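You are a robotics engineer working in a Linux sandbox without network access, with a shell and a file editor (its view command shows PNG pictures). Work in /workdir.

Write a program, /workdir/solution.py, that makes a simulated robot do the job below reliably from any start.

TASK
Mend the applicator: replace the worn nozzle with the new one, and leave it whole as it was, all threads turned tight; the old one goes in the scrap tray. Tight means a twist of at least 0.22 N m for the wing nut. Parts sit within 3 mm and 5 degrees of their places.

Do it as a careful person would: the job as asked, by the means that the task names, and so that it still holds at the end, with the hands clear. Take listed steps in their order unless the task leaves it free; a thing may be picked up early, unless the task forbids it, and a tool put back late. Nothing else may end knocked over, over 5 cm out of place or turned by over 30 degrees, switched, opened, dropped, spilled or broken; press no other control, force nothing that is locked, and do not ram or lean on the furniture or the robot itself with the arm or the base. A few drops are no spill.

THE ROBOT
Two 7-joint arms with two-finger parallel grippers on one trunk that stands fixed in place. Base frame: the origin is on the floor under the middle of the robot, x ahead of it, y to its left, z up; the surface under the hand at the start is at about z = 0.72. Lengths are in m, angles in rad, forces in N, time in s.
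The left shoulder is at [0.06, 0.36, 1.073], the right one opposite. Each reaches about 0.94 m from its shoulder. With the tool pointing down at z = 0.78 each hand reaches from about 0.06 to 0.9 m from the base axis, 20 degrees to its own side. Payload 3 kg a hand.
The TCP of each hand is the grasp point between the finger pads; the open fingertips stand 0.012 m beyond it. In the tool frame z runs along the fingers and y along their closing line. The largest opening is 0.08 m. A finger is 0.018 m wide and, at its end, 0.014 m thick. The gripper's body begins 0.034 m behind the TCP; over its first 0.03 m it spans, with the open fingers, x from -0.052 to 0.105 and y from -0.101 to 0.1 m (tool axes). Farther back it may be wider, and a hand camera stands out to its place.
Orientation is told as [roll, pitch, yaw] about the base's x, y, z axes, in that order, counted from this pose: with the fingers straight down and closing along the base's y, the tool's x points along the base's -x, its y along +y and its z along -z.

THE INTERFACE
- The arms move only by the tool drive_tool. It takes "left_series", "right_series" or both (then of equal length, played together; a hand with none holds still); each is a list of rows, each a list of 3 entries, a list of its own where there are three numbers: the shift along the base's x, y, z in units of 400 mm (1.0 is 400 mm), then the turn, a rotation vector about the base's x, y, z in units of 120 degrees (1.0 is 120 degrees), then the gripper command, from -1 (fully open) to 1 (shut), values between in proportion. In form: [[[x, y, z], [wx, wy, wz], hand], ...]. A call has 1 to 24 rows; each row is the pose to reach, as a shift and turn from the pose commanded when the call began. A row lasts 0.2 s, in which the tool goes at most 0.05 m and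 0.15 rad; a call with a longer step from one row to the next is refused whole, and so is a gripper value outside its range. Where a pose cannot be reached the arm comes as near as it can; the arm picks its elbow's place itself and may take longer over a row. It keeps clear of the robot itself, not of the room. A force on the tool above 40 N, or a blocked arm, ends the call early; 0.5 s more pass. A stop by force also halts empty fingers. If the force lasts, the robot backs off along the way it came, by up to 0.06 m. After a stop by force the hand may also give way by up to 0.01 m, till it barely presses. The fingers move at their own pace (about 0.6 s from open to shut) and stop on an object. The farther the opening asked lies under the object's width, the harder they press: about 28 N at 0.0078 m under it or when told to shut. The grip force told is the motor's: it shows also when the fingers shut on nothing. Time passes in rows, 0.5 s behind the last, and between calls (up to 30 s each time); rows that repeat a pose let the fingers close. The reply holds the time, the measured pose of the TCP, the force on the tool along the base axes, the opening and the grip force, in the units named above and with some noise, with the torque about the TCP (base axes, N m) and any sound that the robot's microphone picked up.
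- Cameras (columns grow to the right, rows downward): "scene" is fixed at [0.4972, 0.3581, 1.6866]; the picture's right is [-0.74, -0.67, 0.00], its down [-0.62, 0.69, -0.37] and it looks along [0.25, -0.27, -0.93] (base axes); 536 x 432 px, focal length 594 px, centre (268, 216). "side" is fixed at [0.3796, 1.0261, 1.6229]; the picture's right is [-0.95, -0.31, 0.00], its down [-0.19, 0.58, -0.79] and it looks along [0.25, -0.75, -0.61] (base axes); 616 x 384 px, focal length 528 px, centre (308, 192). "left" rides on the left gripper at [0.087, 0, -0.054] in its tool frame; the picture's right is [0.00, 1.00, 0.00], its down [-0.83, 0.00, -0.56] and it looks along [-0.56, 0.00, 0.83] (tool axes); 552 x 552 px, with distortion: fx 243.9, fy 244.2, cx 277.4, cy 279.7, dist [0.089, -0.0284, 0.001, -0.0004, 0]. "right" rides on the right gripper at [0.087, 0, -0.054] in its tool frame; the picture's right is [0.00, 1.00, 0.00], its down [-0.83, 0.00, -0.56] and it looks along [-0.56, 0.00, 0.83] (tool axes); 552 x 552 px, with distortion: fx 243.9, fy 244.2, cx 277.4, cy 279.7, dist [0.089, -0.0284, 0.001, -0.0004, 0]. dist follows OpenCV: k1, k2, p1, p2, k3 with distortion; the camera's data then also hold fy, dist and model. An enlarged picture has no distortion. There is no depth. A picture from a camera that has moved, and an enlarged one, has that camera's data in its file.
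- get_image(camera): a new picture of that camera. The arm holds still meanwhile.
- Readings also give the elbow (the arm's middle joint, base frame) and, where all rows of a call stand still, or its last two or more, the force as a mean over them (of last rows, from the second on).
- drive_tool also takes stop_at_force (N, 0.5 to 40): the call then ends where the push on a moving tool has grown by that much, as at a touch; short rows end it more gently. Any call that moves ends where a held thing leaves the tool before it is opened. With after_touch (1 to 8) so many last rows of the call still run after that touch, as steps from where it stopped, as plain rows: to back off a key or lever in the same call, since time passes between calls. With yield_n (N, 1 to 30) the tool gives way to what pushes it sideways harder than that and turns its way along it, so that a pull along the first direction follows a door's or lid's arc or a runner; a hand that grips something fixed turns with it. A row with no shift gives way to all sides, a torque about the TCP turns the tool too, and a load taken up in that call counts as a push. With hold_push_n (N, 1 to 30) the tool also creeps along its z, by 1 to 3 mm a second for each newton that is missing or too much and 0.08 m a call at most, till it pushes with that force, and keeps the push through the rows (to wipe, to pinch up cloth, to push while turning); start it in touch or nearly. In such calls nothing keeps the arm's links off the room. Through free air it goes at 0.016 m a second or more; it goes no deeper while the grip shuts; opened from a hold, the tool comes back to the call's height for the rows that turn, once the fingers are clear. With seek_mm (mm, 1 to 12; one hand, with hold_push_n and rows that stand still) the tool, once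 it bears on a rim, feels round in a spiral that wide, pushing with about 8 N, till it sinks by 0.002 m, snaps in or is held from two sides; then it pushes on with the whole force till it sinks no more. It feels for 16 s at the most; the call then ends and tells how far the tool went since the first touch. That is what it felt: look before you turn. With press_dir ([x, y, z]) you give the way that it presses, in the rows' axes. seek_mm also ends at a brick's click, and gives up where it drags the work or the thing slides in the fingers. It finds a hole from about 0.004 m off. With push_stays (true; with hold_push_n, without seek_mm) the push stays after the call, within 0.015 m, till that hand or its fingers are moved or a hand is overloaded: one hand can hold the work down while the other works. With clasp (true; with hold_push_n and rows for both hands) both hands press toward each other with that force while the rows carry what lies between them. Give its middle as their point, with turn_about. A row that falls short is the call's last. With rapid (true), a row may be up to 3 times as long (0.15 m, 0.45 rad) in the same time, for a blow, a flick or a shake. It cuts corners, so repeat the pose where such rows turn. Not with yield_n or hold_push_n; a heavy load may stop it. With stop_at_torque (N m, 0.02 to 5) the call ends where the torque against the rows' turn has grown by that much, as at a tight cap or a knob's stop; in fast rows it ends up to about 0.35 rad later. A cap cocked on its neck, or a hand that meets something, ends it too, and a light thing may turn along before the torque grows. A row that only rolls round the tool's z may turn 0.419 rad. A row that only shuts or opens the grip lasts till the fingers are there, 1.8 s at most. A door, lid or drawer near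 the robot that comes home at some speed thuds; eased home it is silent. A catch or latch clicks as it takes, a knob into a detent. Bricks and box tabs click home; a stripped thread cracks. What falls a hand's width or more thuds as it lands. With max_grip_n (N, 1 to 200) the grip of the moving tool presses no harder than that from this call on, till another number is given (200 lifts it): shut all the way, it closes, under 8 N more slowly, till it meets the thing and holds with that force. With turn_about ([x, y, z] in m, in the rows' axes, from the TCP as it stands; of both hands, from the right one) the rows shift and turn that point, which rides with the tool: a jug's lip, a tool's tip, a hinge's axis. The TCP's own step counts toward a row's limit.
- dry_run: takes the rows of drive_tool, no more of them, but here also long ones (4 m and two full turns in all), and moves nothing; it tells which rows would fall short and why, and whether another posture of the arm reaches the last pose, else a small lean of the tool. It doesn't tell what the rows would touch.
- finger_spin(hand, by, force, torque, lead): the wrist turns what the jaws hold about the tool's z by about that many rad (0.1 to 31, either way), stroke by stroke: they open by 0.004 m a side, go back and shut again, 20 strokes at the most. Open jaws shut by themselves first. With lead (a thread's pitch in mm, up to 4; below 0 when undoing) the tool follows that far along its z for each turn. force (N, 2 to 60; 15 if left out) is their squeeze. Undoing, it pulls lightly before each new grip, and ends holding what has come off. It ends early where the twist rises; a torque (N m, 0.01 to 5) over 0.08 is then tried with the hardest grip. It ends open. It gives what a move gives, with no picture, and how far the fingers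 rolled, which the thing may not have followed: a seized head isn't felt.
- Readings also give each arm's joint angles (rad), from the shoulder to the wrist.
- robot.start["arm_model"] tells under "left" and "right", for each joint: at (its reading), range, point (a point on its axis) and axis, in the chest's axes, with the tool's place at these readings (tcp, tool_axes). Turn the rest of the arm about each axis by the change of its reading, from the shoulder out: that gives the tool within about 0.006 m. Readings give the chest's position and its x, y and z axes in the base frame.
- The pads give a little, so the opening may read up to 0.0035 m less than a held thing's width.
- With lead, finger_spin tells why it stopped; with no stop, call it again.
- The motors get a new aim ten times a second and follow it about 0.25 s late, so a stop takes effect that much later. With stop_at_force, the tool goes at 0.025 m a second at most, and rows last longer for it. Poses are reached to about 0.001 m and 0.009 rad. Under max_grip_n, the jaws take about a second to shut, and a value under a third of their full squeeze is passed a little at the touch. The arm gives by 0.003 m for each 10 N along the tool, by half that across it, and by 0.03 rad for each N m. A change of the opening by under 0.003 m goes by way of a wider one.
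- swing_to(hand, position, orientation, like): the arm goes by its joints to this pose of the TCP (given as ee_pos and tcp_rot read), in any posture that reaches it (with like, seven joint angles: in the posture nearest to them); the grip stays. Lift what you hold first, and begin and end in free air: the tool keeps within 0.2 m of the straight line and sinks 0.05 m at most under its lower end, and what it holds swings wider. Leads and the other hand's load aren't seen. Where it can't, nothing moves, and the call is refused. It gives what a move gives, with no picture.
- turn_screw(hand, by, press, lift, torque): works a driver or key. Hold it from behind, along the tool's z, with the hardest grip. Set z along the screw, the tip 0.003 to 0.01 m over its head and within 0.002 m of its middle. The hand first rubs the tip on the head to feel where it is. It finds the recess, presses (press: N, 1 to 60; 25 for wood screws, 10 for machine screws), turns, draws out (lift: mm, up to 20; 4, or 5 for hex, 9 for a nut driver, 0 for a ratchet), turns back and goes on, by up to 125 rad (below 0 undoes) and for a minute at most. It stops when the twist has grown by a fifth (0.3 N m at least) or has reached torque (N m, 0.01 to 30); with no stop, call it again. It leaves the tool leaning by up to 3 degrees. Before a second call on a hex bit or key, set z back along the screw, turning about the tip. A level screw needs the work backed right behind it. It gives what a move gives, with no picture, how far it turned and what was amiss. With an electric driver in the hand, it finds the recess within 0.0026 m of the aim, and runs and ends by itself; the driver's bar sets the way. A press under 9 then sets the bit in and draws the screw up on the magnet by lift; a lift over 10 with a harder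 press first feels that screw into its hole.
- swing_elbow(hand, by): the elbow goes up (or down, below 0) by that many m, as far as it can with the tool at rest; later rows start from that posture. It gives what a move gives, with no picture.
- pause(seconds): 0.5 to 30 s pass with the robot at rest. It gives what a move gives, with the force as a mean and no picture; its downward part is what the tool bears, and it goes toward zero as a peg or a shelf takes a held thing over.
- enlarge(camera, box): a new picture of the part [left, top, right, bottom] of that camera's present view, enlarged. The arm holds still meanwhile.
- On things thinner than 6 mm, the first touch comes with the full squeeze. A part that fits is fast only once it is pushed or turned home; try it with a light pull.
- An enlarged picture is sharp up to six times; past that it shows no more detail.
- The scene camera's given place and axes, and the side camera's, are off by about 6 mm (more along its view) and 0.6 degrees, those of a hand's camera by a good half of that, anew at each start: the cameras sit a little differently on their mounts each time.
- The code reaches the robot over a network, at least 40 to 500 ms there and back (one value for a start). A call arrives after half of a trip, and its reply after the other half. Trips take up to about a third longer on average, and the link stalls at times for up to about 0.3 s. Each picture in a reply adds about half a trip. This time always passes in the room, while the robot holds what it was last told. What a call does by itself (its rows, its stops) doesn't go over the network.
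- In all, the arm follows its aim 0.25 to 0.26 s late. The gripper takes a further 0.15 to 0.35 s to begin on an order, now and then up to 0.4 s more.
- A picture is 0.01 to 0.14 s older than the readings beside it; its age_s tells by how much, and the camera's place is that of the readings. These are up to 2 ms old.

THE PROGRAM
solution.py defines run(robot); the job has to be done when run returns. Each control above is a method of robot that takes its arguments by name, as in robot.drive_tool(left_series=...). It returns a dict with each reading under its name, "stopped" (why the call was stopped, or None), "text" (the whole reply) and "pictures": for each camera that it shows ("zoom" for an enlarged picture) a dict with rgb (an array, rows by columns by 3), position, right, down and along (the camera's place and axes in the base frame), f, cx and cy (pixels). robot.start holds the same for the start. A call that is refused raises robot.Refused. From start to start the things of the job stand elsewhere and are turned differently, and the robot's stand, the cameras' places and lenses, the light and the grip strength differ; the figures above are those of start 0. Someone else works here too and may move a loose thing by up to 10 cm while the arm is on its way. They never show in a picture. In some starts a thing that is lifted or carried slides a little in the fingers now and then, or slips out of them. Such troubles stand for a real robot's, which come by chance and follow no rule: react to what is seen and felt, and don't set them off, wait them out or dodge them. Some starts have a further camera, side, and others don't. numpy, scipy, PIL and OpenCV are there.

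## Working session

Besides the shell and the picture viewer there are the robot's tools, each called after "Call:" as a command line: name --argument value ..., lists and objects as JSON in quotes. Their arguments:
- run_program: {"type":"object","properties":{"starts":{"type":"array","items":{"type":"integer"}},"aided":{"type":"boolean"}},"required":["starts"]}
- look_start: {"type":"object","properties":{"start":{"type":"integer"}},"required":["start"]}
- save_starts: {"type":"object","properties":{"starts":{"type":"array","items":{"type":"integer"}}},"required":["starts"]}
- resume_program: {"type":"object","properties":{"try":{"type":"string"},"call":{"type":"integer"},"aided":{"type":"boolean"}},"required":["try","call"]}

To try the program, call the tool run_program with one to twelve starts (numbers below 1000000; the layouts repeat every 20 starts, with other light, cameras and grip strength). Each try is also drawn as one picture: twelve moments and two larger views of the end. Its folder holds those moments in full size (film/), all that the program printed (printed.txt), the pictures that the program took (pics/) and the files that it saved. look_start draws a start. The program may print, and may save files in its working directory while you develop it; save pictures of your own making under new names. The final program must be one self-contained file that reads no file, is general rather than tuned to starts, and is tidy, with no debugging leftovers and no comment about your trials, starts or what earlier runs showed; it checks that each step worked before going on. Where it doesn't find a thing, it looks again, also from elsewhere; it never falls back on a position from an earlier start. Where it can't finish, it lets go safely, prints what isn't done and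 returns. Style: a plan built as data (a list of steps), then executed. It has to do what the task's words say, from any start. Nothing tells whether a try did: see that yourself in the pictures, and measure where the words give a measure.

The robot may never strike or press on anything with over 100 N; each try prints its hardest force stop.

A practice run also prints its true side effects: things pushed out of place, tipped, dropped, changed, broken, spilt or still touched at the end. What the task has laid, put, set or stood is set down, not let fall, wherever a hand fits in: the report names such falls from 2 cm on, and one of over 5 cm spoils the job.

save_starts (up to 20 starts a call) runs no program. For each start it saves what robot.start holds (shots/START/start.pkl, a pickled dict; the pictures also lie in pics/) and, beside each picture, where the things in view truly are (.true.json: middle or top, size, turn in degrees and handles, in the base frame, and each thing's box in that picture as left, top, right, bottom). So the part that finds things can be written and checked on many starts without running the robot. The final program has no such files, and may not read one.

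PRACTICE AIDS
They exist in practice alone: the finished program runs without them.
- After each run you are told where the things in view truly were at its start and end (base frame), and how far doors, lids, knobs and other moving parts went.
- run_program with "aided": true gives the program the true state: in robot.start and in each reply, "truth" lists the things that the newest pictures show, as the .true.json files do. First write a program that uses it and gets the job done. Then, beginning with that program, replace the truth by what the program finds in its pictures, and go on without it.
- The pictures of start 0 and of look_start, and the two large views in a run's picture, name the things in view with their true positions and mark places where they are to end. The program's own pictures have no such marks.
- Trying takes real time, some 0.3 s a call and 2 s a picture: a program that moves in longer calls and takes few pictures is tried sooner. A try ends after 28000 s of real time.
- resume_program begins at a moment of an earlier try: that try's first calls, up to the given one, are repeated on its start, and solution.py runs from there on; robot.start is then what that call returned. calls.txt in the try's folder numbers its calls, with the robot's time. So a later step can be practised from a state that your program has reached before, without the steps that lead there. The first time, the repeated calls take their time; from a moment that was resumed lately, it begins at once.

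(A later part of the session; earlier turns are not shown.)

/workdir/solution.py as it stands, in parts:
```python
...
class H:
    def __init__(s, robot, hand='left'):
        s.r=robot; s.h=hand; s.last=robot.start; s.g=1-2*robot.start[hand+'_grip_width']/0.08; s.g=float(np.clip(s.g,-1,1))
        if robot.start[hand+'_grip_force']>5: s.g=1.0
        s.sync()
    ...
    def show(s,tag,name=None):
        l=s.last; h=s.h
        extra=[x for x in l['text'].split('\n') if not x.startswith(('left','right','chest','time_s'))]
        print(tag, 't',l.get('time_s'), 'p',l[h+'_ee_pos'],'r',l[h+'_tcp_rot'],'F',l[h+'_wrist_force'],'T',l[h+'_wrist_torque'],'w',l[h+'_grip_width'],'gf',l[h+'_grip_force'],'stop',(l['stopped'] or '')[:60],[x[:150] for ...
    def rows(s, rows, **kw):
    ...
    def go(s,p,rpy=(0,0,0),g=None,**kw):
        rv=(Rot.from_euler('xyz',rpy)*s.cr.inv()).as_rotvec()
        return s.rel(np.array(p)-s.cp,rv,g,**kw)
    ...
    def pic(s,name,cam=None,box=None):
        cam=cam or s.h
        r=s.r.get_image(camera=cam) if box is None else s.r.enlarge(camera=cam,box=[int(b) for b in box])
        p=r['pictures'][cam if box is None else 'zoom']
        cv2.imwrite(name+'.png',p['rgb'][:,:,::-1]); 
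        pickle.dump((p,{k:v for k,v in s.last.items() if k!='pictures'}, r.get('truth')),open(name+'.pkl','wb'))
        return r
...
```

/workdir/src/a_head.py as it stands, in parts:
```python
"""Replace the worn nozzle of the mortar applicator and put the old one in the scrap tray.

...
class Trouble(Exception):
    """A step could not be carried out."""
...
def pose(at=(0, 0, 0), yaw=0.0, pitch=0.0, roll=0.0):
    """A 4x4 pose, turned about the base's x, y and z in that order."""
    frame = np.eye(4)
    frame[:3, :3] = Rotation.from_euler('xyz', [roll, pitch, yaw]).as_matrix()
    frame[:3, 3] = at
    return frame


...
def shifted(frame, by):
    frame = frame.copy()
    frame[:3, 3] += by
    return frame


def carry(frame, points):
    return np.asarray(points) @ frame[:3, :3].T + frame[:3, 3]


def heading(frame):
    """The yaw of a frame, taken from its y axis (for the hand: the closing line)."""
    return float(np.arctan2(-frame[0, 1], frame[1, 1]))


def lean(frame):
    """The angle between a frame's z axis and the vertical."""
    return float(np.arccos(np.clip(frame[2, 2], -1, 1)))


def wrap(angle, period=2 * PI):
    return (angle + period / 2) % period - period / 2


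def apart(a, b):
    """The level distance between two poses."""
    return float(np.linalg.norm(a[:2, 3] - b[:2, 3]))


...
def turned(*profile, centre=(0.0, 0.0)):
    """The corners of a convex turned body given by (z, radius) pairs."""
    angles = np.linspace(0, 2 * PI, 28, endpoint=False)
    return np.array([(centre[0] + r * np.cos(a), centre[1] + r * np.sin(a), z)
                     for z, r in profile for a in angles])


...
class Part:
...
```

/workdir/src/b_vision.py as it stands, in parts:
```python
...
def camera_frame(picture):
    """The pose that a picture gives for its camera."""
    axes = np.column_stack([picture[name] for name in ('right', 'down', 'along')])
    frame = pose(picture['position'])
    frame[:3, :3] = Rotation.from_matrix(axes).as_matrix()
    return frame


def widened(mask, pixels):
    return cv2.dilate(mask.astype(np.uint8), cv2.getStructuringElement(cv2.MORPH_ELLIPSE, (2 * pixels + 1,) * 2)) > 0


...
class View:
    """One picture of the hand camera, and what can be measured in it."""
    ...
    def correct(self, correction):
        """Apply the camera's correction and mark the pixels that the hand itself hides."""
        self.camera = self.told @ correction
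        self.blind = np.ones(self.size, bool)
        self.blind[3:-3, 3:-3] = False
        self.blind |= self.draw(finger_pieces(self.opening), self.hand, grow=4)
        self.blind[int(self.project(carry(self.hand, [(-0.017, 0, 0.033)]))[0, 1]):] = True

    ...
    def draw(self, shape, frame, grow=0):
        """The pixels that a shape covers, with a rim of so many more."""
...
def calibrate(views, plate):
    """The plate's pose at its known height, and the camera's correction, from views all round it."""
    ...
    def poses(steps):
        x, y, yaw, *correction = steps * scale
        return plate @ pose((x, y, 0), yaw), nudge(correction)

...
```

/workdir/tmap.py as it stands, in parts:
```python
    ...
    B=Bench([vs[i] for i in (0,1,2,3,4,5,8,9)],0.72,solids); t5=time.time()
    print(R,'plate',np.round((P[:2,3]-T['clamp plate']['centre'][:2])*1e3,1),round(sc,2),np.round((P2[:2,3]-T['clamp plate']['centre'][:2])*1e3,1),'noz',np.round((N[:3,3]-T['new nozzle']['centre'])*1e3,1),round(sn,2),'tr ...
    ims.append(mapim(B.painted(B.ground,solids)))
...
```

View /workdir/view/m1.png

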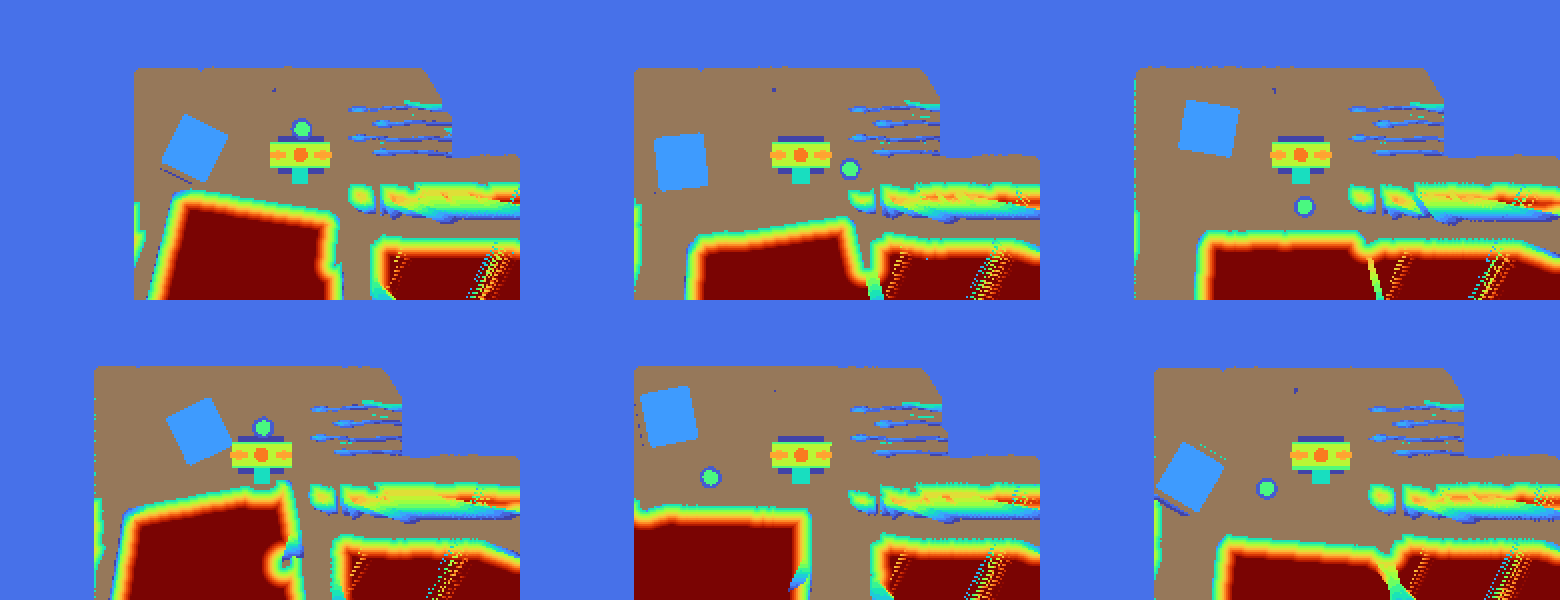

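```bash
cd /workdir && cat > src/c_bench.py <<'EOF'


# ---------------------------------------------------------------- the height map

def surface_points(xs, ys, z, spacing=0.008):
    """Points spread over a level rectangle."""
    return box(*[np.linspace(low, high, 2 + int((high - low) / spacing)) for low, high in (xs, ys)], (z,))


HAND_BODY = np.vstack([surface_points((-0.032, 0.032), (-0.102, 0.102), 0.034),
                       surface_points((-0.108, 0.053), (-0.025, 0.025), 0.036),
                       surface_points((-0.125, 0.065), (-0.030, 0.030), 0.075, 0.02),
                       turned((0.10, 0.06), (0.15, 0.06), (0.20, 0.07))])


def hand_points(opening):
    """Points on the hand's underside, in its own frame."""
    gap = opening / 2
    finger = np.vstack([surface_points((-0.009, 0.009), (gap, gap + 0.014), -0.012),
                        surface_points((-0.010, 0.010), (gap, gap + 0.020), 0.009),
                        surface_points((-0.011, 0.011), (gap, gap + 0.026), 0.022)])
    return np.vstack([HAND_BODY, finger, finger * [1, -1, 1]])


def shape_points(shape):
    """Points on a shape's corners and all over the underside of its boxes."""
    boxes = [piece for piece in shape if len(piece) == 8]
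    return np.vstack(list(shape) + [surface_points(*zip(b.min(0)[:2], b.max(0)[:2]), b[:, 2].min()) for b in boxes])


def wood_masks(views):
    """In each view, the pixels that have the tint of the bench top."""
    tints = [np.log((view.rgb[..., ::2] + 4) / (view.rgb[..., 1:2] + 4)) for view in views]
    samples = np.vstack([tint[~view.blind][::20] for view, tint in zip(views, tints)])
    wood = np.median(samples[(samples[:, 0] - samples[:, 1] > 0.3) & (samples[:, 0] < 0.45)], axis=0)
    masks = []
    for view, tint in zip(views, tints):
        red, blue = np.moveaxis(tint - wood, 2, 0)
        other = (np.abs(red + 0.3 * blue) > 0.08) | (blue > 0.10) | (blue < -0.22) | (view.rgb[..., 0] < 70)
        other = cv2.medianBlur(other.astype(np.uint8), 3) | view.blind
        masks.append(widened(~widened(other, 5), 4))
    return masks


class Bench:
    """Where the bench is bare, and how tall the things on it are at most."""
    CELL = 0.005
    CORNER = np.array([0.35, -0.50])
    CELLS = (150, 260)
    WALL, SLOPE = 0.04, 1.8     # above a wall of this height, unknown things rise at this slope at most

    def __init__(self, views, level, solids):
        """Carve away the space through which the bench top shows; leave out the known solids."""
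        self.level = level
        self.spots = self.CORNER + self.CELL * np.moveaxis(np.indices(self.CELLS), 0, 2)
        wood = wood_masks(views)
        tall, footing = np.zeros(self.CELLS), None
        for height in np.arange(0.002, 0.2, 0.008):
            asked = (tall > height - 0.004) | (height < self.WALL)
            points = np.column_stack([self.spots[asked], np.full(asked.sum(), level + height)])
            asked[asked] = ~np.any([view.at(mask, points) for view, mask in zip(views, wood)], axis=0)
            tall[asked] = height + 0.008
            footing = asked if footing is None else footing
        pieces, _ = ndimage.label(ndimage.binary_opening(~footing, iterations=2))
        top = pieces == 1 + np.argmax(np.bincount(pieces.ravel())[1:])
        known = widened(self.painted(np.zeros(self.CELLS), solids) > 0, 3)
        inward = self.CELL * ndimage.distance_transform_edt(ndimage.binary_closing(footing & ~known, iterations=2))
        tall = np.where(known, 0, np.minimum(tall, self.WALL + self.SLOPE * inward))
        self.off = ~np.maximum.accumulate(top, axis=0)
        self.ground = level + np.where(self.off, 0.02, tall)

    @classmethod
    def covers(cls, xy):
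        return bool(np.all((xy > cls.CORNER) & (xy < cls.CORNER + cls.CELL * np.array(cls.CELLS))))

    def painted(self, heights, solids):
        """A height map with these (shape, frame) pairs standing on it."""
        for shape, frame in solids:
            for piece in shape:
                points = carry(frame, piece)
                cells = np.round((points[:, 1::-1] - self.CORNER[::-1]) / self.CELL * 16).astype(np.int32)
                cover = cv2.fillConvexPoly(np.zeros(self.CELLS, np.uint8), cv2.convexHull(cells), 1, shift=4)
                heights = np.where(cover, np.maximum(heights, points[:, 2].max()), heights)
        return heights

    def padded(self, solids, pad):
        """The heights with the solids, and everything wider by pad."""
        size = 2 * round(pad / self.CELL) + 1
        return cv2.dilate(self.painted(self.ground, solids), cv2.getStructuringElement(cv2.MORPH_ELLIPSE, (size, size)))

    def lookup(self, grid, points):
        cells = np.clip(np.round((points[..., :2] - self.CORNER) / self.CELL).astype(int), 0, np.array(self.CELLS) - 1)
        return grid[cells[..., 0], cells[..., 1]]

    def room(self, heights, frames, points):
        """For each frame, the least height of its points above the map."""
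        placed = points @ frames[:, :3, :3].transpose(0, 2, 1) + frames[:, None, :3, 3]
        return (placed[..., 2] - self.lookup(heights, placed)).min(1)
EOF
cat > src/d_arm.py <<'EOF'


# ---------------------------------------------------------------- an arm

class Aim(NamedTuple):
    """A pose of the hand with its opening. The yaw is not wrapped: the wrist cannot go right round."""
    x: float
    y: float
    z: float
    yaw: float = 0.0
    pitch: float = 0.0
    roll: float = 0.0
    opening: float = 0.08

    @property
    def frame(self):
        return pose(self[:3], self.yaw, self.pitch, self.roll)

    def but(self, **changes):
        return self._replace(**changes)

    def raised(self, by):
        return self._replace(z=self.z + by)


class Arm:
    """Moves one hand to absolute aims and keeps track of the pose last commanded."""
    ROWS = 24
    GIVE = np.array([0.00015, 0.00015, 0.0003])     # m for each N
    WRIST_MIDDLE, WRIST_PLAY = -0.785, 2.5          # the hand's yaw, counted from the arm's bearing
    REACH = 0.719                                   # from the shoulder to the wrist

    def __init__(self, robot, side):
        self.robot, self.side = robot, side
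        start = robot.start
        self.shoulder = np.add(start['chest position'], start['arm_model'][side]['point'][1])
        self.aim = Aim(0, 0, 0)
        self.read(start)
        self.aim = self.at

    def read(self, reply):
        def reading(name):
            return reply[f'{self.side}_{name}']
        roll, pitch, yaw = reading('tcp_rot')
        yaw = self.aim.yaw + wrap(yaw - self.aim.yaw)
        self.at = Aim(*reading('ee_pos'), yaw, pitch, roll, reading('grip_width'))
        self.force = np.array(reading('wrist_force'))
        self.twist = reading('wrist_torque')[2]
        self.stopped = reply['stopped']

    def bearing(self, at):
        """The direction of a place from the shoulder."""
        return np.arctan2(at[..., 1] - self.shoulder[1], at[..., 0] - self.shoulder[0])

    def aim_for(self, frame, opening):
        roll, pitch, yaw = Rotation.from_matrix(frame[:3, :3]).as_euler('xyz')
        middle = self.bearing(frame[:3, 3]) + self.WRIST_MIDDLE
        return Aim(*frame[:3, 3], middle + wrap(yaw - middle), pitch, roll, opening)

    def spare_reach(self, frames):
        """How much nearer than its full stretch the arm holds each of these hand poses."""
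        axes = frames[:, :3, 2]
        back = self.shoulder - frames[:, :3, 3] - 0.207 * axes
        along = (back * axes).sum(1)
        return self.REACH - np.hypot(along, np.linalg.norm(back - along[:, None] * axes, axis=1) - 0.088)

    def strain(self, frames):
        """How awkward these hand poses are for the arm; from about 10 on they are out of its range."""
        spare = self.spare_reach(frames)
        yaw = np.arctan2(-frames[:, 0, 1], frames[:, 1, 1]) - self.bearing(frames[:, :3, 3])
        return (np.interp(spare, [-0.1, 0.004, 0.010, 0.030], [100, 10, 0.5, 0])
                + 20 * (np.abs(wrap(yaw - self.WRIST_MIDDLE)) > self.WRIST_PLAY) + 0.05 * np.abs(wrap(yaw))
                + np.interp(np.arccos(np.clip(frames[:, 2, 2], -1, 1)), [0, 1.0, 1.2, PI], [0, 1, 20, 100])
                + 20 * np.abs(frames[:, 2, 1]))

    def move(self, *aims, step=0.04, turn=0.14, hold=0, **guards):
        """Go straight from aim to aim. Returns whether one of the given guards ended the move."""
        path = [np.array(self.aim)]
        for aim in aims:
            start, change = path[-1], np.array(aim) - path[-1]
            count = max(np.linalg.norm(change[:3]) / step, np.abs(change[3:6]).sum() / turn, 1)
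            path += [start + change * share for share in np.linspace(0, 1, int(np.ceil(count)) + 1)[1:]]
        path = path[1:] + [path[-1]] * hold
        for rows in np.array_split(np.array(path), np.ceil(len(path) / self.ROWS)):
            self.drive([Aim(*row) for row in rows], guards)
            if self.stopped and not guards:
                raise Trouble(f'a move was stopped ({self.stopped})')
            if self.stopped:
                return True
        return False

    def drive(self, aims, guards):
        """One call of drive_tool."""
        origin, spin, rows = self.aim, np.zeros(3), []
        for aim in aims:
            turn = Rotation.from_matrix(aim.frame[:3, :3] @ origin.frame[:3, :3].T).as_rotvec()
            other_way = turn * (1 - 2 * PI / max(np.linalg.norm(turn), 1e-9))
            spin = min(turn, other_way, key=lambda way: np.linalg.norm(way - spin))
            rows.append([(np.subtract(aim[:3], origin[:3]) / 0.4).tolist(), (spin / np.radians(120)).tolist(),
                         float(np.clip(1 - aim.opening / 0.04, -1, 1))])
        self.aim = aims[-1]
        try:
            self.read(self.robot.drive_tool(**{f'{self.side}_series': rows}, **guards))
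        except self.robot.Refused as reason:
            self.aim = origin
            raise Trouble(f'a move was refused ({reason})')
        aim, felt = np.array(self.aim), np.array(self.at.but(opening=self.aim.opening))
        felt[:3] -= self.GIVE * self.force
        if 'seek_mm' in guards:
            aim[:3] = felt[:3]
        elif self.stopped:
            aim = np.where(np.abs(aim - felt) > 0.0015, felt, aim)
        elif np.linalg.norm(felt[:3] - aim[:3]) > 0.006:
            aim, self.stopped = felt, 'the hand fell short of its aim'
        elif np.linalg.norm(self.force) < 3 and abs(self.twist) < 0.15:
            aim += 0.25 * (felt - aim)
        self.aim = Aim(*aim)

    def set_opening(self, opening):
        self.move(self.aim.but(opening=opening))

    def lower(self, z, step=0.002):
        """Go down to z, or till something is touched. Returns whether it was."""
        return self.move(self.aim.but(z=z), step=step, stop_at_force=4)
EOF
cat > src/e_job.py <<'EOF'


# ---------------------------------------------------------------- looking and handling

HOVER = 0.055       # the hand looks at a part from this far above its grip
SURE = 0.72         # least agreement of outline and colour for a part to count as seen


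class Worker:
    """What the left hand knows of the bench, and how it fetches and puts things."""

    def __init__(self, robot):
        self.robot = robot
        self.arm = Arm(robot, 'left')
        self.mount = inv(self.arm.at.frame) @ camera_frame(robot.start['pictures']['left'])
        self.correction = np.eye(4)
        self.applicator = self.bench = None
        self.parts = {}
        self.held = self.grip = None    # the part in the hand, and the hand's pose in its frame
        self.bumps = []                 # hand poses that met something unforeseen

    # What is where.

    def solids(self, without=None):
        """The applicator and the parts that lie about, as (shape, frame) pairs."""
        return [(BODY + STUDS, self.applicator)] + [
            (part.kind.shape, part.frame) for part in self.parts.values()
            if part.frame is not None and part is not without and part is not self.held]

    def obstacles(self, without=None):
        """The solids, with the tray open at the top."""
        return [(TRAY_WALLS if shape is TRAY else shape, frame) for shape, frame in self.solids(without)]

    def look(self):
        return View(self.robot.get_image(camera='left')['pictures']['left'], self.mount, self.correction,
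                    self.arm.at.opening)

    def hidden(self, part, views):
        """In each view, the pixels where other things may hide this part."""
        solids = [(shape, frame) for shape, frame in self.obstacles(without=part)]
        if self.held not in (None, part):
            solids.append((self.held.kind.shape, self.arm.at.frame @ inv(self.grip)))
        return [np.any([view.draw(shape, frame, grow=1) for shape, frame in solids], axis=0) for view in views]

    def confirm(self, part, views, axes=LEVEL):
        """Whether the part shows about where it is thought to be; if so, its pose is renewed."""
        frame = fit(part.kind, part.frame, views, axes)
        seen = agreement(part.kind, frame, views, self.hidden(part, views)) > SURE
        if seen:
            part.frame = frame
        return seen

    def spot(self, part, views):
        """Whether the part shows anywhere in these views; if so, its pose is renewed."""
        level = self.applicator[2, 3] - PLATE_SEAT
        twins = [other.frame for other in self.parts.values() if other.kind is part.kind and other is not part]
        frame, score = locate(part.kind, views, self.hidden(part, views), [level], twins)
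        if score > SURE:
            part.frame = frame
        return score > SURE

    def view_of(self, xy, yaw, height):
        """A picture of a place from this height above the bench, the camera being turned by yaw."""
        at = np.append(np.asarray(xy) - 0.04 * np.array([np.cos(yaw), np.sin(yaw)]), self.bench.level + height)
        outward = at[:2] - self.arm.shoulder[:2]
        at[:2] -= outward * max(0.0, 1 - 0.72 / np.linalg.norm(outward))
        self.travel(Aim(*at, yaw, opening=0.0 if self.held else 0.08))
        return self.look()

    def search(self, part):
        """Find a part: first round the place where it was, then all over the bench."""
        x, y = self.applicator[:2, 3]
        places = [(x - 0.08, y - 0.15), (x - 0.08, y + 0.10), (x + 0.05, y - 0.25), (x + 0.05, y)]
        if part.frame is not None:
            places.insert(0, part.frame[:2, 3])
        for place in places:
            yaws = sorted((-1.3, 0.0, 1.0), key=lambda yaw: abs(yaw - self.arm.aim.yaw))
            if self.spot(part, [self.view_of(place, yaw, 0.19) for yaw in yaws]):
                return
        raise Trouble(f'the {part.name} is nowhere to be seen')

    # Choosing poses and ways.

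    def cost_function(self, part, opening):
        """A function that tells how bad hand poses are, for lack of room or of reach."""
        obstacles, points = self.obstacles(without=part), hand_points(opening)
        maps = [(self.bench.padded(obstacles, pad), weight) for pad, weight in ((0.0, 8), (0.005, 2), (0.015, 0.3))]

        def cost(frames):
            frames = np.array(frames)
            total = self.arm.strain(frames)
            for heights, weight in maps:
                total += weight * np.interp(self.bench.room(heights, frames, points), [-0.05, -0.004, 0.002], [2, 1, 0])
            for bump in self.bumps:
                total += 5 * (np.abs(frames - bump)[:, :3] * [1, 1, 1, 25] < 0.35).all((1, 2))
            return total
        return cost

    def choose_grip(self, part, places):
        """The hand's pose in the part's frame that serves best both here and at one of the places."""
        kind = part.kind
        cost = self.cost_function(part, kind.width + 0.02)
        frames, extra = np.array([frame for frame, _ in places]), np.array([extra for _, extra in places])
        choices = []
        for pitch in kind.grip_pitches:
            grips = np.array([pose(UP * kind.grip_height, spin, pitch) for spin in kind.spins])
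            here = cost(part.frame @ grips)
            choices += [(here[i] + (cost(frames @ grips[i]) + extra).min(), grips[i]) for i in np.argsort(here)[:2]]
        return min(choices, key=lambda choice: choice[0])[1]

    def choose_place(self, places):
        """Of these (pose, extra cost) pairs, the best pose for the held part."""
        cost = self.cost_function(self.held, self.held.kind.width + 0.012)
        costs = cost([frame @ self.grip for frame, _ in places]) + [extra for _, extra in places]
        return places[int(np.argmin(costs))][0]

    def travel(self, goal):
        """Go to an aim, just high enough to clear everything on the way."""
        start = self.arm.aim
        change = np.subtract(goal, start)
        count = int(max(np.linalg.norm(change[:2]) / 0.035, np.abs(change[3:6]).sum() / 0.13)) + 1
        line = [Aim(*(start + change * share)) for share in np.linspace(0, 1, count + 1)]
        if np.linalg.norm(change[:2]) > 0.006 or np.abs(change[3:6]).sum() > 0.1:
            points = hand_points(self.arm.at.opening if self.held else max(start.opening, goal.opening))
            if self.held:
                points = np.vstack([points, carry(inv(self.grip), shape_points(self.held.kind.shape))])
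            room = self.bench.room(self.bench.padded(self.obstacles(), 0.02), np.array([a.frame for a in line]), points)
            need = np.array([aim.z for aim in line]) + np.maximum(0.012 - room, 0)
            need = ndimage.maximum_filter1d(need, 3)
            need = np.minimum(np.maximum.accumulate(need), np.maximum.accumulate(need[::-1])[::-1])
            line = [aim.but(z=z) for aim, z in zip(line, need)]
            line.insert(1, line[0])
        self.arm.move(*line, goal, step=0.045, hold=1)
        self.check_hold()

    def free_places(self, part):
        """Bare spots where a part can stand out of the way, as (pose, extra cost) pairs."""
        bench = self.bench
        taken = bench.painted(bench.ground, self.solids(without=part)) > bench.level + 0.005
        room = bench.CELL * ndimage.distance_transform_edt(~taken)
        to_edge = bench.CELL * ndimage.distance_transform_edt(~bench.off)
        spots = bench.spots[::4, ::4].reshape(-1, 2)
        spots = spots[bench.lookup(room, spots) > 0.035]
        frames = np.array([pose((*xy, bench.level), yaw) for xy in spots for yaw in np.arange(-PI, PI, PI / 4)])
        corners = np.vstack(part.kind.shape)
        outline = surface_points(*zip(corners.min(0)[:2], corners.max(0)[:2]), 0, 0.02)
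        placed = outline @ frames[:, :3, :3].transpose(0, 2, 1) + frames[:, None, :3, 3]
        extra = (np.interp(bench.lookup(room, placed).min(1), [0.005, 0.02, 0.045], [20, 2, 0])
                 + np.interp(bench.lookup(to_edge, placed).min(1), [0.01, 0.03, 0.06], [20, 1, 0])
                 + 3 * np.linalg.norm(frames[:, :2, 3] - part.frame[:2, 3], axis=1))
        for other in self.parts.values():
            if other is not part and other.kind in (SCRAP_TRAY, NEW_NOZZLE):
                extra += np.interp(np.linalg.norm(frames[:, :2, 3] - other.frame[:2, 3], axis=1), [0.06, 0.13], [2, 0])
        return [(frames[i], extra[i]) for i in np.argsort(extra)[:400]]

    # Fetching and putting.

    def check_hold(self):
        """Keep the held part's pose up to date, and notice if it is gone."""
        part = self.held
        if part:
            part.frame = self.arm.at.frame @ inv(self.grip)
            if self.arm.at.opening < 0.5 * part.kind.width:
                self.held = None
                raise Trouble(f'the {part.name} slipped out of the fingers')

    def shut_on(self, part):
        self.arm.set_opening(0.0)
        if abs(self.arm.at.opening - part.kind.width) > 0.004:
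            raise Trouble(f'the fingers did not close on the {part.name} as they should')

    def descend(self, goal):
        """Lower the open hand to an aim, feeling for anything in its way."""
        if self.arm.move(goal, step=0.005, stop_at_force=5) and self.arm.at.z > goal.z + 0.003:
            self.bumps.append(goal.frame)
            raise Trouble('the hand met something on its way down')

    def take(self, part, places, unseen=False):
        """Look for a part, grip it so that it can go to one of the places, and lift it."""
        if self.held is part:
            return
        for _ in range(4):
            planned = part.frame
            grip = self.choose_grip(part, places)
            self.travel(self.arm.aim_for(planned @ grip, min(part.kind.width + 0.022, 0.08)).raised(HOVER))
            if unseen:
                break
            view = self.look()
            if not self.confirm(part, [view]) and not self.spot(part, [view]):
                self.search(part)
            elif apart(planned, part.frame) < 0.006 and abs(lean(planned) - lean(part.frame)) < 0.2:
                break
        else:
            raise Trouble(f'the {part.name} does not stay where it was seen')
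        if part.kind.period < PI:
            grip = inv(part.frame) @ shifted(planned @ grip, part.frame[:3, 3] - planned[:3, 3])
        goal = self.arm.aim_for(part.frame @ grip, self.arm.aim.opening)
        self.arm.move(goal.raised(HOVER - 0.015))
        self.descend(goal)
        self.shut_on(part)
        part.frame[:2, 3] += (self.arm.at.frame - goal.frame)[:2, 3]
        if not unseen:
            part.frame = fit(part.kind, part.frame, [self.look()], ALONG_PADS, goal.yaw)
        self.held, self.grip = part, inv(part.frame) @ self.arm.at.frame
        self.lift(0.03)

    def lift(self, height):
        """Draw the held part straight up."""
        caught = self.arm.move(self.arm.aim.raised(height), step=0.005, stop_at_force=12)
        self.check_hold()
        if caught:
            raise Trouble(f'the {self.held.name} does not come up')

    def check_grip(self):
        """See how the held part sits between the pads."""
        part, view = self.held, self.look()
        if part.kind is not WORN_NOZZLE:
            part.frame = fit(part.kind, view.hand @ inv(self.grip), [view], IN_PADS, heading(view.hand))
            self.grip = inv(part.frame) @ view.hand

    def aim_to_put(self, frame):
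        return self.arm.aim_for(frame @ self.grip, 0.0)

    def release(self):
        part, self.held = self.held, None
        self.arm.set_opening(min(part.kind.width + 0.017, 0.08))

    def back_off(self):
        self.arm.move(self.arm.aim.raised(HOVER), step=0.02, hold=1)

    def set_down(self, place):
        """Stand the held part at this pose, let go and look at it."""
        part = self.held
        self.travel(self.aim_to_put(place).raised(0.016))
        self.check_grip()
        goal = self.aim_to_put(place)
        self.arm.move(goal.raised(0.012))
        touched = self.arm.lower(goal.z - 0.012)
        self.check_hold()
        if not touched or part.frame[2, 3] > place[2, 3] + 0.006:
            self.bumps.append(goal.frame)
            raise Trouble(f'the {part.name} found no footing where it was to stand')
        self.release()
        part.frame = pose((*part.frame[:2, 3], place[2, 3]), heading(part.frame))
        self.back_off()
        if not self.confirm(part, [self.look()]):
            self.search(part)

    def push_home(self, seat, entry, slack):
        """Lower the held part on to its seat, which it enters this much higher, and let go."""
        part = self.held
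        for _ in range(3):
            self.travel(self.aim_to_put(seat).raised(entry + 0.008))
            self.check_grip()
            goal = self.aim_to_put(seat)
            self.arm.move(goal.raised(entry + 0.005), hold=1)
            self.arm.lower(goal.z - 0.004)
            self.check_hold()
            if part.frame[2, 3] > seat[2, 3] + slack:
                self.arm.move(self.arm.aim, hold=2, hold_push_n=6, seek_mm=5)
                self.check_hold()
            if abs(part.frame[2, 3] - seat[2, 3]) < slack and apart(part.frame, seat) < 0.006:
                self.release()
                return
            self.lift(goal.z + entry + 0.008 - self.arm.aim.z)
        self.set_down(self.choose_place(self.free_places(part)))
        raise Trouble(f'the {part.name} does not go into its place')
EOF
cat > src/f_steps.py <<'EOF'


# ---------------------------------------------------------------- the job

STUD_SIDE = {'left nut': -1, 'right nut': 1}
NUT_OPENING = 0.034
TIGHT = 0.22            # N m, as the task asks
TIGHTEN_TO = 0.45


class Job(Worker):
    """The steps of the plan. Each can be called again after a Trouble."""

    def __init__(self, robot):
        super().__init__(robot)
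        self.parts = {name: Part(name, kind) for name, kind in [
            ('clamp plate', CLAMP_PLATE), ('worn nozzle', WORN_NOZZLE), ('new nozzle', NEW_NOZZLE),
            ('left nut', WING_NUT), ('right nut', WING_NUT), ('scrap tray', SCRAP_TRAY)]}
        self.seats = {}                             # where the applicator's parts belong
        self.undone = dict.fromkeys(STUD_SIDE, 0.0)  # radians by which each nut stands above its seat
        self.thread = {}                            # radians from each nut's seat to its thread's end
        self.on_stud = set(STUD_SIDE)

    # Getting ready.

    def clear_right_arm(self):
        arm = Arm(self.robot, 'right')
        arm.move(Aim(*(arm.shoulder + (0.29, -0.14, -0.02))))

    def picture_from(self, *aims):
        self.arm.move(*aims, hold=2)
        return self.look()

    def find_plate(self):
        """Pictures from high above the bench, and the clamp plate's pose in them."""
        views = []
        for x in (0.58, 0.68, 0.48):
            views += [self.picture_from(Aim(x, y, BENCH_ABOUT + 0.29)) for y in (0.32, 0.12, -0.08)]
            nothing = [np.zeros(view.size, bool) for view in views]
            plate, score = locate(CLAMP_PLATE, views, nothing, [BENCH_ABOUT + PLATE_SEAT])
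            if score > 0.42:
                return views, pose(plate[:3, 3], wrap(heading(plate) + PI / 2, PI) - PI / 2)
        raise Trouble('the applicator is nowhere to be seen')

    def survey(self):
        """Calibrate the camera on the applicator, feel its height, find the parts and map the bench."""
        views, plate = self.find_plate()
        x, y, z = plate[:3, 3]
        high, near = Aim(x, y, z + 0.20), Aim(x, y, z + 0.095)
        views += [self.picture_from(high.but(x=x - 0.04, y=y - 0.2, yaw=-PI / 2)),
                  self.picture_from(high.but(y=y + 0.05, yaw=-PI / 2))]
        close = [self.picture_from(near.but(yaw=yaw)) for yaw in (-PI / 2, -0.5, 0.5, 1.4)]
        x, y = calibrate(views + close, plate)[0][:2, 3]
        tip = z + NOZZLE_SEAT + 0.061 + 0.012
        self.arm.move(Aim(x, y, tip + 0.025, 1.4), Aim(x, y, tip + 0.025, 1.4, opening=0.0))
        if not self.arm.lower(tip - 0.03):
            raise Trouble('the hand did not feel the nozzle where it was seen')
        plate[2, 3] += self.arm.at.z - tip
        self.arm.move(near.but(yaw=1.4, opening=0.0))
        views += close + [self.picture_from(high.but(yaw=1.4)),
                          self.picture_from(high.but(x=x - 0.04, y=y - 0.2, yaw=1.2))]
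        for _ in range(2):
            self.applicator, self.correction = calibrate(views, plate)
            plate = self.applicator
            for view in views:
                view.correct(self.correction)
        self.note_seats()
        self.parts['clamp plate'].frame = plate
        self.parts['worn nozzle'].frame = self.seats['nozzle']
        for name in STUD_SIDE:
            self.parts[name].frame = self.seats[name]
            self.see_wings(self.parts[name], close)
        if not self.confirm(self.parts['clamp plate'], close):
            raise Trouble('what was taken for the applicator does not look like it')
        for name in ('new nozzle', 'scrap tray'):
            self.spot(self.parts[name], views)
        self.bench = Bench(views, plate[2, 3] - PLATE_SEAT, self.solids())
        for name in ('new nozzle', 'scrap tray'):
            if self.parts[name].frame is None:
                self.search(self.parts[name])
                self.bench = Bench(views, self.bench.level, self.solids())

    def note_seats(self):
        self.seats = {'clamp plate': self.applicator, 'nozzle': shifted(self.applicator, UP * NOZZLE_SEAT)}
        for name, side in STUD_SIDE.items():
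            self.seats[name] = self.applicator @ pose((side * STUD_SPAN, 0, NUT_SEAT))

    def see_wings(self, nut, views):
        """Find which way the wings of a nut on its stud point."""
        nothing = [np.zeros(view.size, bool) for view in views]
        frames = [pose(nut.frame[:3, 3], yaw) for yaw in np.arange(0, PI, PI / 24)]
        nut.frame = max(frames, key=lambda frame: agreement(WING_NUT, frame, views, nothing))

    # The nuts.

    def stroke_ends(self, nut):
        """The hand's yaws between which it turns a nut."""
        high = self.arm.bearing(nut.frame[:3, 3]) + 1.7
        return high - PI, high

    def nut_aim(self, nut, yaw):
        x, y, z = self.seats[nut.name][:3, 3]
        return Aim(x, y, z + self.undone[nut.name] * THREAD_LEAD + WING_NUT.grip_height, yaw, opening=NUT_OPENING)

    def grip_nut(self, nut, yaw):
        """Take the fingers over the wings to this yaw, and shut them on the hub."""
        arm, goal = self.arm, self.nut_aim(nut, yaw)
        above = goal.raised(0.026)
        if np.linalg.norm(np.subtract(arm.aim[:3], goal[:3])) < 0.008:
            arm.move(arm.aim.but(opening=NUT_OPENING), above.but(yaw=arm.aim.yaw), above, goal.raised(0.012), goal,
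                     goal.but(opening=0.0), turn=0.4)
        else:
            self.travel(above)
            self.see_wings(nut, [self.look()])
            goal = goal.but(yaw=yaw + wrap(heading(nut.frame) - yaw, PI))
            arm.move(goal.raised(0.026))
            self.descend(goal)
            arm.set_opening(0.0)
        if abs(arm.at.opening - WING_NUT.width) > 0.004:
            raise Trouble(f'the fingers did not close on the hub of the {nut.name}')

    def turn_nut(self, nut, yaw, **how):
        """Turn the gripped nut until the hand has this yaw, following the thread."""
        arm, start = self.arm, self.arm.aim
        stopped = arm.move(start.but(yaw=yaw).raised((yaw - start.yaw) * THREAD_LEAD), **how)
        self.undone[nut.name] += arm.aim.yaw - start.yaw
        self.seats[nut.name][:2, 3] += np.clip(0.4 * arm.GIVE[:2] * arm.force[:2], -0.0004, 0.0004)
        nut.frame = pose(self.seats[nut.name][:3, 3] + UP * self.undone[nut.name] * THREAD_LEAD, arm.aim.yaw)
        return stopped

    def thread_holds(self):
        """Pull lightly on the gripped nut."""
        self.arm.move(self.arm.aim.raised(0.003), hold=2)
        return self.arm.force[2] < -3

    def unscrew(self, name):
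        nut = self.parts[name]
        low, high = self.stroke_ends(nut)
        while name in self.on_stud:
            if self.undone[name] > 24 * PI:
                raise Trouble(f'the {name} does not come off')
            self.grip_nut(nut, low - 0.4 + (heading(nut.frame) - low + 0.4) % PI)
            self.turn_nut(nut, high, turn=0.4)
            if self.thread_holds():
                continue
            grip = pose(UP * WING_NUT.grip_height)
            caught = self.arm.move(self.arm.aim.raised(0.014), step=0.003, stop_at_force=7)
            if caught and self.arm.force[2] < -2:
                self.arm.move(self.nut_aim(nut, high).but(opening=0.0))
                continue
            self.on_stud.remove(name)
            self.thread[name] = self.undone[name]
            self.held, self.grip = nut, grip

    def put_on_stud(self, name):
        """Stand a nut on its stud and turn it until a pull shows that the thread has caught."""
        nut = self.parts[name]
        low, high = self.stroke_ends(self.parts[name])
        if name not in self.on_stud:
            start = self.seats[name][:3, 3] + UP * self.thread[name] * THREAD_LEAD
            places = [(pose(start, high + spin), 0.0) for spin in WING_NUT.spins]
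            self.take(nut, places)
            seat = min(places, key=lambda place: abs(self.aim_to_put(place[0]).yaw - high))[0]
            self.push_home(seat, self.applicator[2, 3] + STUD_TOP - start[2], 0.0035)
            self.on_stud.add(name)
        for _ in range(3):
            self.undone[name] = self.thread[name]
            for _ in range(2):
                self.grip_nut(nut, high + 0.4 - (high + 0.4 - heading(nut.frame)) % PI)
                self.arm.move(self.arm.aim.raised(-0.001))
                self.turn_nut(nut, low, turn=0.3)
            self.arm.move(self.arm.aim.raised(0.001))
            if self.thread_holds():
                return
            self.arm.lower(self.arm.aim.z - 0.006)
        raise Trouble(f'the thread of the {name} does not catch')

    def run_down(self, name):
        """Turn a nut nearly down to where it sat, so that the plate stays level."""
        nut = self.parts[name]
        low, high = self.stroke_ends(nut)
        while self.undone[name] > PI + 0.3:
            self.grip_nut(nut, high + 0.4 - (high + 0.4 - heading(nut.frame)) % PI)
            if self.turn_nut(nut, max(low, self.arm.aim.yaw - self.undone[name] + PI), turn=0.4, stop_at_torque=0.3):
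                return

    def tighten(self, name):
        """Turn a nut on, slowly, until it bears a steady twist well above what counts as tight."""
        arm, nut = self.arm, self.parts[name]
        low, high = self.stroke_ends(nut)
        while self.undone[name] > -6 * PI:
            self.grip_nut(nut, high + 0.8 - (high + 0.8 - heading(nut.frame)) % PI)
            while arm.aim.yaw > low + 0.02:
                self.turn_nut(nut, max(low, arm.aim.yaw - 1.0), turn=0.05,
                              stop_at_torque=float(np.clip(TIGHTEN_TO - arm.twist, 0.15, 0.4)))
                arm.move(arm.aim, hold=3)
                if arm.twist > TIGHTEN_TO:
                    print(f'the {name} is tight: it bore {arm.twist:.2f} N m ({TIGHT} asked)')
                    arm.move(arm.aim.but(yaw=arm.aim.yaw + 0.1))
                    arm.set_opening(NUT_OPENING)
                    self.back_off()
                    return
        raise Trouble(f'the {name} does not get tight')

    # The other parts.

    def put_aside(self, name):
        part = self.parts[name]
        self.take(part, self.free_places(part))
        self.set_down(self.choose_place(self.free_places(part)))

    def tray_places(self):
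        """Poses for a nozzle in the tray, from its middle toward the arm."""
        at = self.parts['scrap tray'].frame[:3, 3] + UP * TRAY_FLOOR
        bearing = self.arm.bearing(at)
        return [(pose(at - off * np.array([np.cos(bearing), np.sin(bearing), 0]), spin), 12 * off)
                for off in (0.0, 0.012, 0.024) for spin in WORN_NOZZLE.spins]

    def scrap_worn_nozzle(self):
        worn, tray = self.parts['worn nozzle'], self.parts['scrap tray']
        self.take(worn, self.tray_places(), unseen=apart(worn.frame, self.applicator) < 0.01)
        for _ in range(3):
            planned = tray.frame
            self.travel(self.aim_to_put(self.choose_place(self.tray_places())).raised(0.045))
            if not self.confirm(tray, [self.look()]):
                self.search(tray)
            elif apart(planned, tray.frame) < 0.01:
                break
        else:
            raise Trouble('the scrap tray does not stay where it was seen')
        self.set_down(self.choose_place(self.tray_places()))
        if not self.in_tray(worn):
            raise Trouble('the worn nozzle is not in the tray')

    def in_tray(self, part):
        x, y, _ = carry(inv(self.parts['scrap tray'].frame) @ part.frame, part.kind.middle)
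        return max(abs(x), abs(y)) < 0.052

    def fit_part(self, name, seat, spins, entry):
        """Fetch a part, push it home and see that it sits there."""
        part, seat = self.parts[name], self.seats[seat]
        places = [(seat @ pose(yaw=spin), 0.0) for spin in spins]
        self.take(part, places)
        self.push_home(self.choose_place(places), entry, 0.004)
        part.frame = pose(seat[:3, 3], heading(part.frame))
        self.back_off()
        if not self.confirm(part, [self.look()]) or apart(part.frame, seat) > 0.003:
            raise Trouble(f'the {name} does not sit in its place')

    def fit_new_nozzle(self):
        self.fit_part('new nozzle', 'nozzle', NEW_NOZZLE.spins, BODY_TOP - NOZZLE_SEAT)

    def fit_plate(self):
        self.fit_part('clamp plate', 'clamp plate', CLAMP_PLATE.spins, NOZZLE_SEAT + 0.061)

    def inspect(self):
        """Measure from three sides how the parts sit, and look into the tray."""
        x, y, z = self.applicator[:3, 3]
        views = []
        for yaw in (1.2, 0.0, -1.4):
            self.travel(Aim(x, y, z + 0.10, yaw))
            views.append(self.look())
        for name, seat in [('clamp plate', 'clamp plate'), ('new nozzle', 'nozzle')] + [(n, n) for n in STUD_SIDE]:
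            part = self.parts[name]
            if part.kind is WING_NUT:
                self.see_wings(part, views)
            seen = self.confirm(part, views, FREE if part.kind is CLAMP_PLATE else (0, 1, 2))
            off = np.linalg.norm(part.frame[:3, 3] - self.seats[seat][:3, 3])
            if not seen or off > 0.003 or lean(part.frame) > np.radians(5):
                raise Trouble(f'the {name} is not seen in its place')
            print(f'the {name} sits {off * 1000:.1f} mm from its place and leans {np.degrees(lean(part.frame)):.1f} deg')

    # Coming away.

    def recover(self):
        """After a Trouble: get the hand into free air, with whatever it still holds."""
        arm = self.arm
        if self.held and arm.at.opening < 0.5 * self.held.kind.width:
            self.held = None
        if not self.held:
            arm.set_opening(float(np.clip(arm.at.opening + 0.017, NUT_OPENING, 0.08)))
        arm.move(arm.aim.raised(0.04), step=0.005, stop_at_force=15)

    def let_go(self):
        """Put down whatever is held."""
        if self.held:
            try:
                self.set_down(self.choose_place(self.free_places(self.held)))
            except Trouble:
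                if self.held:
                    self.arm.lower(self.bench.level, step=0.004)
                    self.release()

    def withdraw(self):
        x, y, z = self.arm.shoulder + (0.45, -0.05, -0.05)
        self.arm.move(self.arm.aim.but(z=max(self.arm.aim.z, z - 0.05)), Aim(x, y, z))


class Step(NamedTuple):
    words: str
    action: callable
    args: tuple = ()


PLAN = [
    Step('move the right arm out of the way', Job.clear_right_arm),
    Step('survey the bench', Job.survey),
    Step('unscrew the left nut', Job.unscrew, ('left nut',)),
    Step('put the left nut aside', Job.put_aside, ('left nut',)),
    Step('unscrew the right nut', Job.unscrew, ('right nut',)),
    Step('put the right nut aside', Job.put_aside, ('right nut',)),
    Step('put the clamp plate aside', Job.put_aside, ('clamp plate',)),
    Step('put the worn nozzle in the scrap tray', Job.scrap_worn_nozzle),
    Step('fit the new nozzle', Job.fit_new_nozzle),
    Step('fit the clamp plate', Job.fit_plate),
    Step('start the left nut on its stud', Job.put_on_stud, ('left nut',)),
    Step('run the left nut down', Job.run_down, ('left nut',)),
    Step('start the right nut on its stud', Job.put_on_stud, ('right nut',)),
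    Step('run the right nut down', Job.run_down, ('right nut',)),
    Step('tighten the right nut', Job.tighten, ('right nut',)),
    Step('tighten the left nut', Job.tighten, ('left nut',)),
    Step('try the right nut again', Job.tighten, ('right nut',)),
    Step('inspect the work', Job.inspect),
]
ATTEMPTS = 4


def carry_out(job, step):
    """Whether the step could be done within a few attempts."""
    for attempt in range(ATTEMPTS):
        try:
            if attempt:
                job.recover()
            step.action(job, *step.args)
            return True
        except Trouble as trouble:
            print(f'{step.words}: {trouble}')
    return False


def run(robot):
    job = Job(robot)
    left = list(PLAN)
    while left and carry_out(job, left[0]):
        print(f'done: {left.pop(0).words}')
    if left:
        carry_out(job, Step('let go', Job.recover))
        carry_out(job, Step('put down what is held', Job.let_go))
        print('NOT DONE: ' + '; '.join(step.words for step in left))
    carry_out(job, Step('withdraw the hand', Job.withdraw))
EOF
cat > src/z_dev.py <<'EOF'


# ======== development logging ========
import pickle as _pk, time as _time
_plain_run = run
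NAMES={'left nut':'wing nut','right nut':'wing nut'}
class Spy:
    def __init__(s, r):
        s.r=r; s.start=r.start; s.Refused=r.Refused; s.n=0; s.truth=r.start.get('truth'); s.t=0; s.log=open('log.txt','w'); s.np=0
    def say(s,*a): print(f'[{s.n} {s.t:.0f}s]',*a,file=s.log,flush=True)
    def get_image(s,**k):
        s.n+=1; r=s.r.get_image(**k); s.truth=r.get('truth',s.truth); s.np+=1
        p=dict(r['pictures'][k['camera']]); 
        cv2.imwrite(f'v{s.n:03d}.jpg',p['rgb'][:,:,::-1],[1,93]); del p['rgb']
        j=s.job
        _pk.dump(dict(pic=p,truth=s.truth,mount=j.mount,corr=j.correction,opening=j.arm.at.opening,app=j.applicator,parts={n:q.frame for n,q in j.parts.items()},held=j.held and j.held.name,grip=j.grip),open(f'v{s.n:03d}.pkl','wb'))
        s.say('picture'); return r
    def drive_tool(s,**k):
        s.n+=1; r=s.r.drive_tool(**k); s.truth=r.get('truth',s.truth); s.t=r['time_s']
        extra=[x[:110] for x in r['text'].split('\n') if not x.startswith(('left','right','chest','time_s','stops so'))]
        s.say('  drive',len(k.get('left_series',[])),{a:b for a,b in k.items() if 'series' not in a} or '',r['left_ee_pos'],r['left_tcp_rot'],'F',r['left_wrist_force'],'T',r['left_wrist_torque'][2],'w',r['left_grip_width'],extra or '')
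        return r
    def err(s,part):
        if part is None or part.frame is None: return ''
        c=carry(part.frame,part.kind.middle); out=f'{part.name} at {np.round(c,4)} yaw {np.degrees(heading(part.frame)):.1f} lean {np.degrees(lean(part.frame)):.1f}'
        T=[t for t in s.truth or [] if t['name']==NAMES.get(part.name,part.name)]
        if T:
            t=min(T,key=lambda t:np.linalg.norm(t['centre']-c))
            out+=f" | err {np.round((c-t['centre'])*1000,1)} true yaw {t['yaw']} tilt {t['tilt']}"
        return out
def _wrap(cls,name,spy):
    f=getattr(cls,name)
    def g(self,*a,**k):
        part=next((x for x in a if isinstance(x,Part)),None) or self.held
        try: r=f(self,*a,**k)
        except Trouble as t: spy.say(name,'TROUBLE',t); raise
        spy.say(name,r if isinstance(r,(bool,np.bool_)) else '',spy.err(part),f'agree {spy.ag:.2f}' if name in('confirm',) else f'score {spy.sc:.2f}' if name=='spot' else '', 'inhand '+str(np.round(inv(self.grip)[:3,3]*1000,1)) if name in('check_grip','take') and self.held else '', np.round(self.seats[part.name][:2,3],4) if name=='turn_nut' else '')
        return r
    setattr(cls,name,g)
def run(robot):
    global agreement, locate
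    spy=Spy(robot); spy.ag=spy.sc=0
    for n in ('confirm','spot','take','check_grip','release','see_wings','turn_nut','check_hold'): _wrap(Job,n,spy)
    ag=agreement; lo=locate
    def agreement(*a): spy.ag=ag(*a); return spy.ag
    def locate(*a):
        r=lo(*a); spy.sc=r[1]; return r
    init=Job.__init__
    def init2(self,r): init(self,r); spy.job=self
    Job.__init__=init2
    global carry_out
    co=carry_out
    def carry_out(job,step):
        spy.say('=====',step.words); r=co(job,step)
        _pk.dump((spy.n,{k:v for k,v in job.__dict__.items() if k in('correction','applicator','seats','undone','thread','on_stud','mount')},{n:p.frame for n,p in job.parts.items()},job.bench and job.bench.__dict__),open(f'state{spy.n:03d}.pkl','wb')) if step.words.startswith(('survey','put the worn')) else 0
        return r
    _plain_run(spy)
EOF
cat > build.sh <<'EOF'
#!/bin/bash
cd /workdir
if [ "$1" = dev ]; then cat src/[a-z]_*.py > solution.py; else cat src/[a-y]_*.py > solution.py; fi
python -c "import ast;ast.parse(open('solution.py').read())" && wc -l solution.py
EOF
chmod +x build.sh; ./build.sh dev; python -m pyflakes solution.py 2>/dev/null | head; python tmap.py | head -2
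```

```text
1293 solution.py
runs/008_start1 plate [-4.1  0. ] 0.62 [-0.2 -1. ] noz [ -0.5  -0.9 -30. ] 0.94 tray [ 0.4 -5.4] 0 0.94 [0.6 0.5 5.2 1.9 0.9]Traceback (most recent call last):
  File "/workdir/tmap.py", line 20, in <module>
    w=Bench.wood_masks(vs)[3]; im=np.clip(vs[3].sharp,0,255); im[w]=im[w]*0.5+[0,100,0]; ws.append(im.astype(np.uint8)[:,:,::-1])
      ^^^^^^^^^^^^^^^^
AttributeError: type object 'Bench' has no attribute 'wood_masks'
```

Call:
run_program --starts '[0]' --aided true

```text
start 0: the program crashed; ended at 176 s after 71 calls; force stops 0; side effects: nz nut1 is still touched; picture: runs/011_start0/film.png
truly, at the start (base frame, m): new nozzle middle [0.615, 0.142, 0.75], turned -66.0 degrees; clamp plate middle [0.735, 0.25, 0.794], turned -90.0 degrees; wing nut middle [0.735, 0.306, 0.813], turned -90.0 degrees; wing nut middle [0.735, 0.194, 0.813], turned -90.0 degrees; worn nozzle middle [0.735, 0.25, 0.803], turned -90.0 degrees; scrap top [0.768, 0.086, 0.724], turned 143.0 degrees; green plug middle [0.621, 0.395, 0.727], turned 1.0 degrees; blue plug middle [0.657, 0.455, 0.727], turned 1.0 degrees; red plug middle [0.693, 0.395, 0.727], turned 1.0 degrees; white plug middle [0.729, 0.455, 0.727], turned 1.0 degrees
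truly, at the end (base frame, m): new nozzle middle [0.615, 0.142, 0.75], turned -66.0 degrees; clamp plate middle [0.735, 0.25, 0.794], turned -90.0 degrees; wing nut middle [0.735, 0.306, 0.838], turned 71.0 degrees; wing nut middle [0.735, 0.194, 0.813], turned -90.0 degrees; worn nozzle middle [0.735, 0.25, 0.804], turned -90.0 degrees; scrap top [0.768, 0.086, 0.724], turned 143.0 degrees; red plug middle [0.693, 0.395, 0.727], turned 1.0 degrees; green plug middle [0.621, 0.395, 0.727], turned 1.0 degrees; white plug middle [0.729, 0.455, 0.727], turned 1.0 degrees; blue plug middle [0.657, 0.455, 0.727], turned 1.0 degrees; scrap tray middle [0.768, 0.086, 0.735], turned 143.0 degrees; applicator leaflet middle [1.039, 0.161, 0.853], turned -89.0 degrees
done: move the right arm out of the way
done: survey the bench
done: unscrew the left nut
Traceback (most recent call last):
  File "solution.py", line 1293, in run
    _plain_run(spy)
    ~~~~~~~~~~^^^^^
  File "solution.py", line 1230, in run
    while left and carry_out(job, left[0]):
                   ~~~~~~~~~^^^^^^^^^^^^^^
  File "solution.py", line 1290, in carry_out
    spy.say('=====',step.words); r=co(job,step)
                                   ~~^^^^^^^^^^
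  File "solution.py", line 1220, in carry_out
    step.action(job, *step.args)
    ~~~~~~~~~~~^^^^^^^^^^^^^^^^^
  File "solution.py", line 1095, in put_aside
    self.take(part, self.free_places(part))
                    ~~~~~~~~~~~~~~~~^^^^^^
  File "solution.py", line 771, in free_places
    if other is not part and other.kind in (SCRAP_TRAY, NEW_NOZZLE):
                             ^^^^^^^^^^^^^^^^^^^^^^^^^^^^^^^^^^^^^^
  File "<string>", line 17, in __eq__
ValueError: operands could not be broadcast together with shapes (224,3) (8,3)
```

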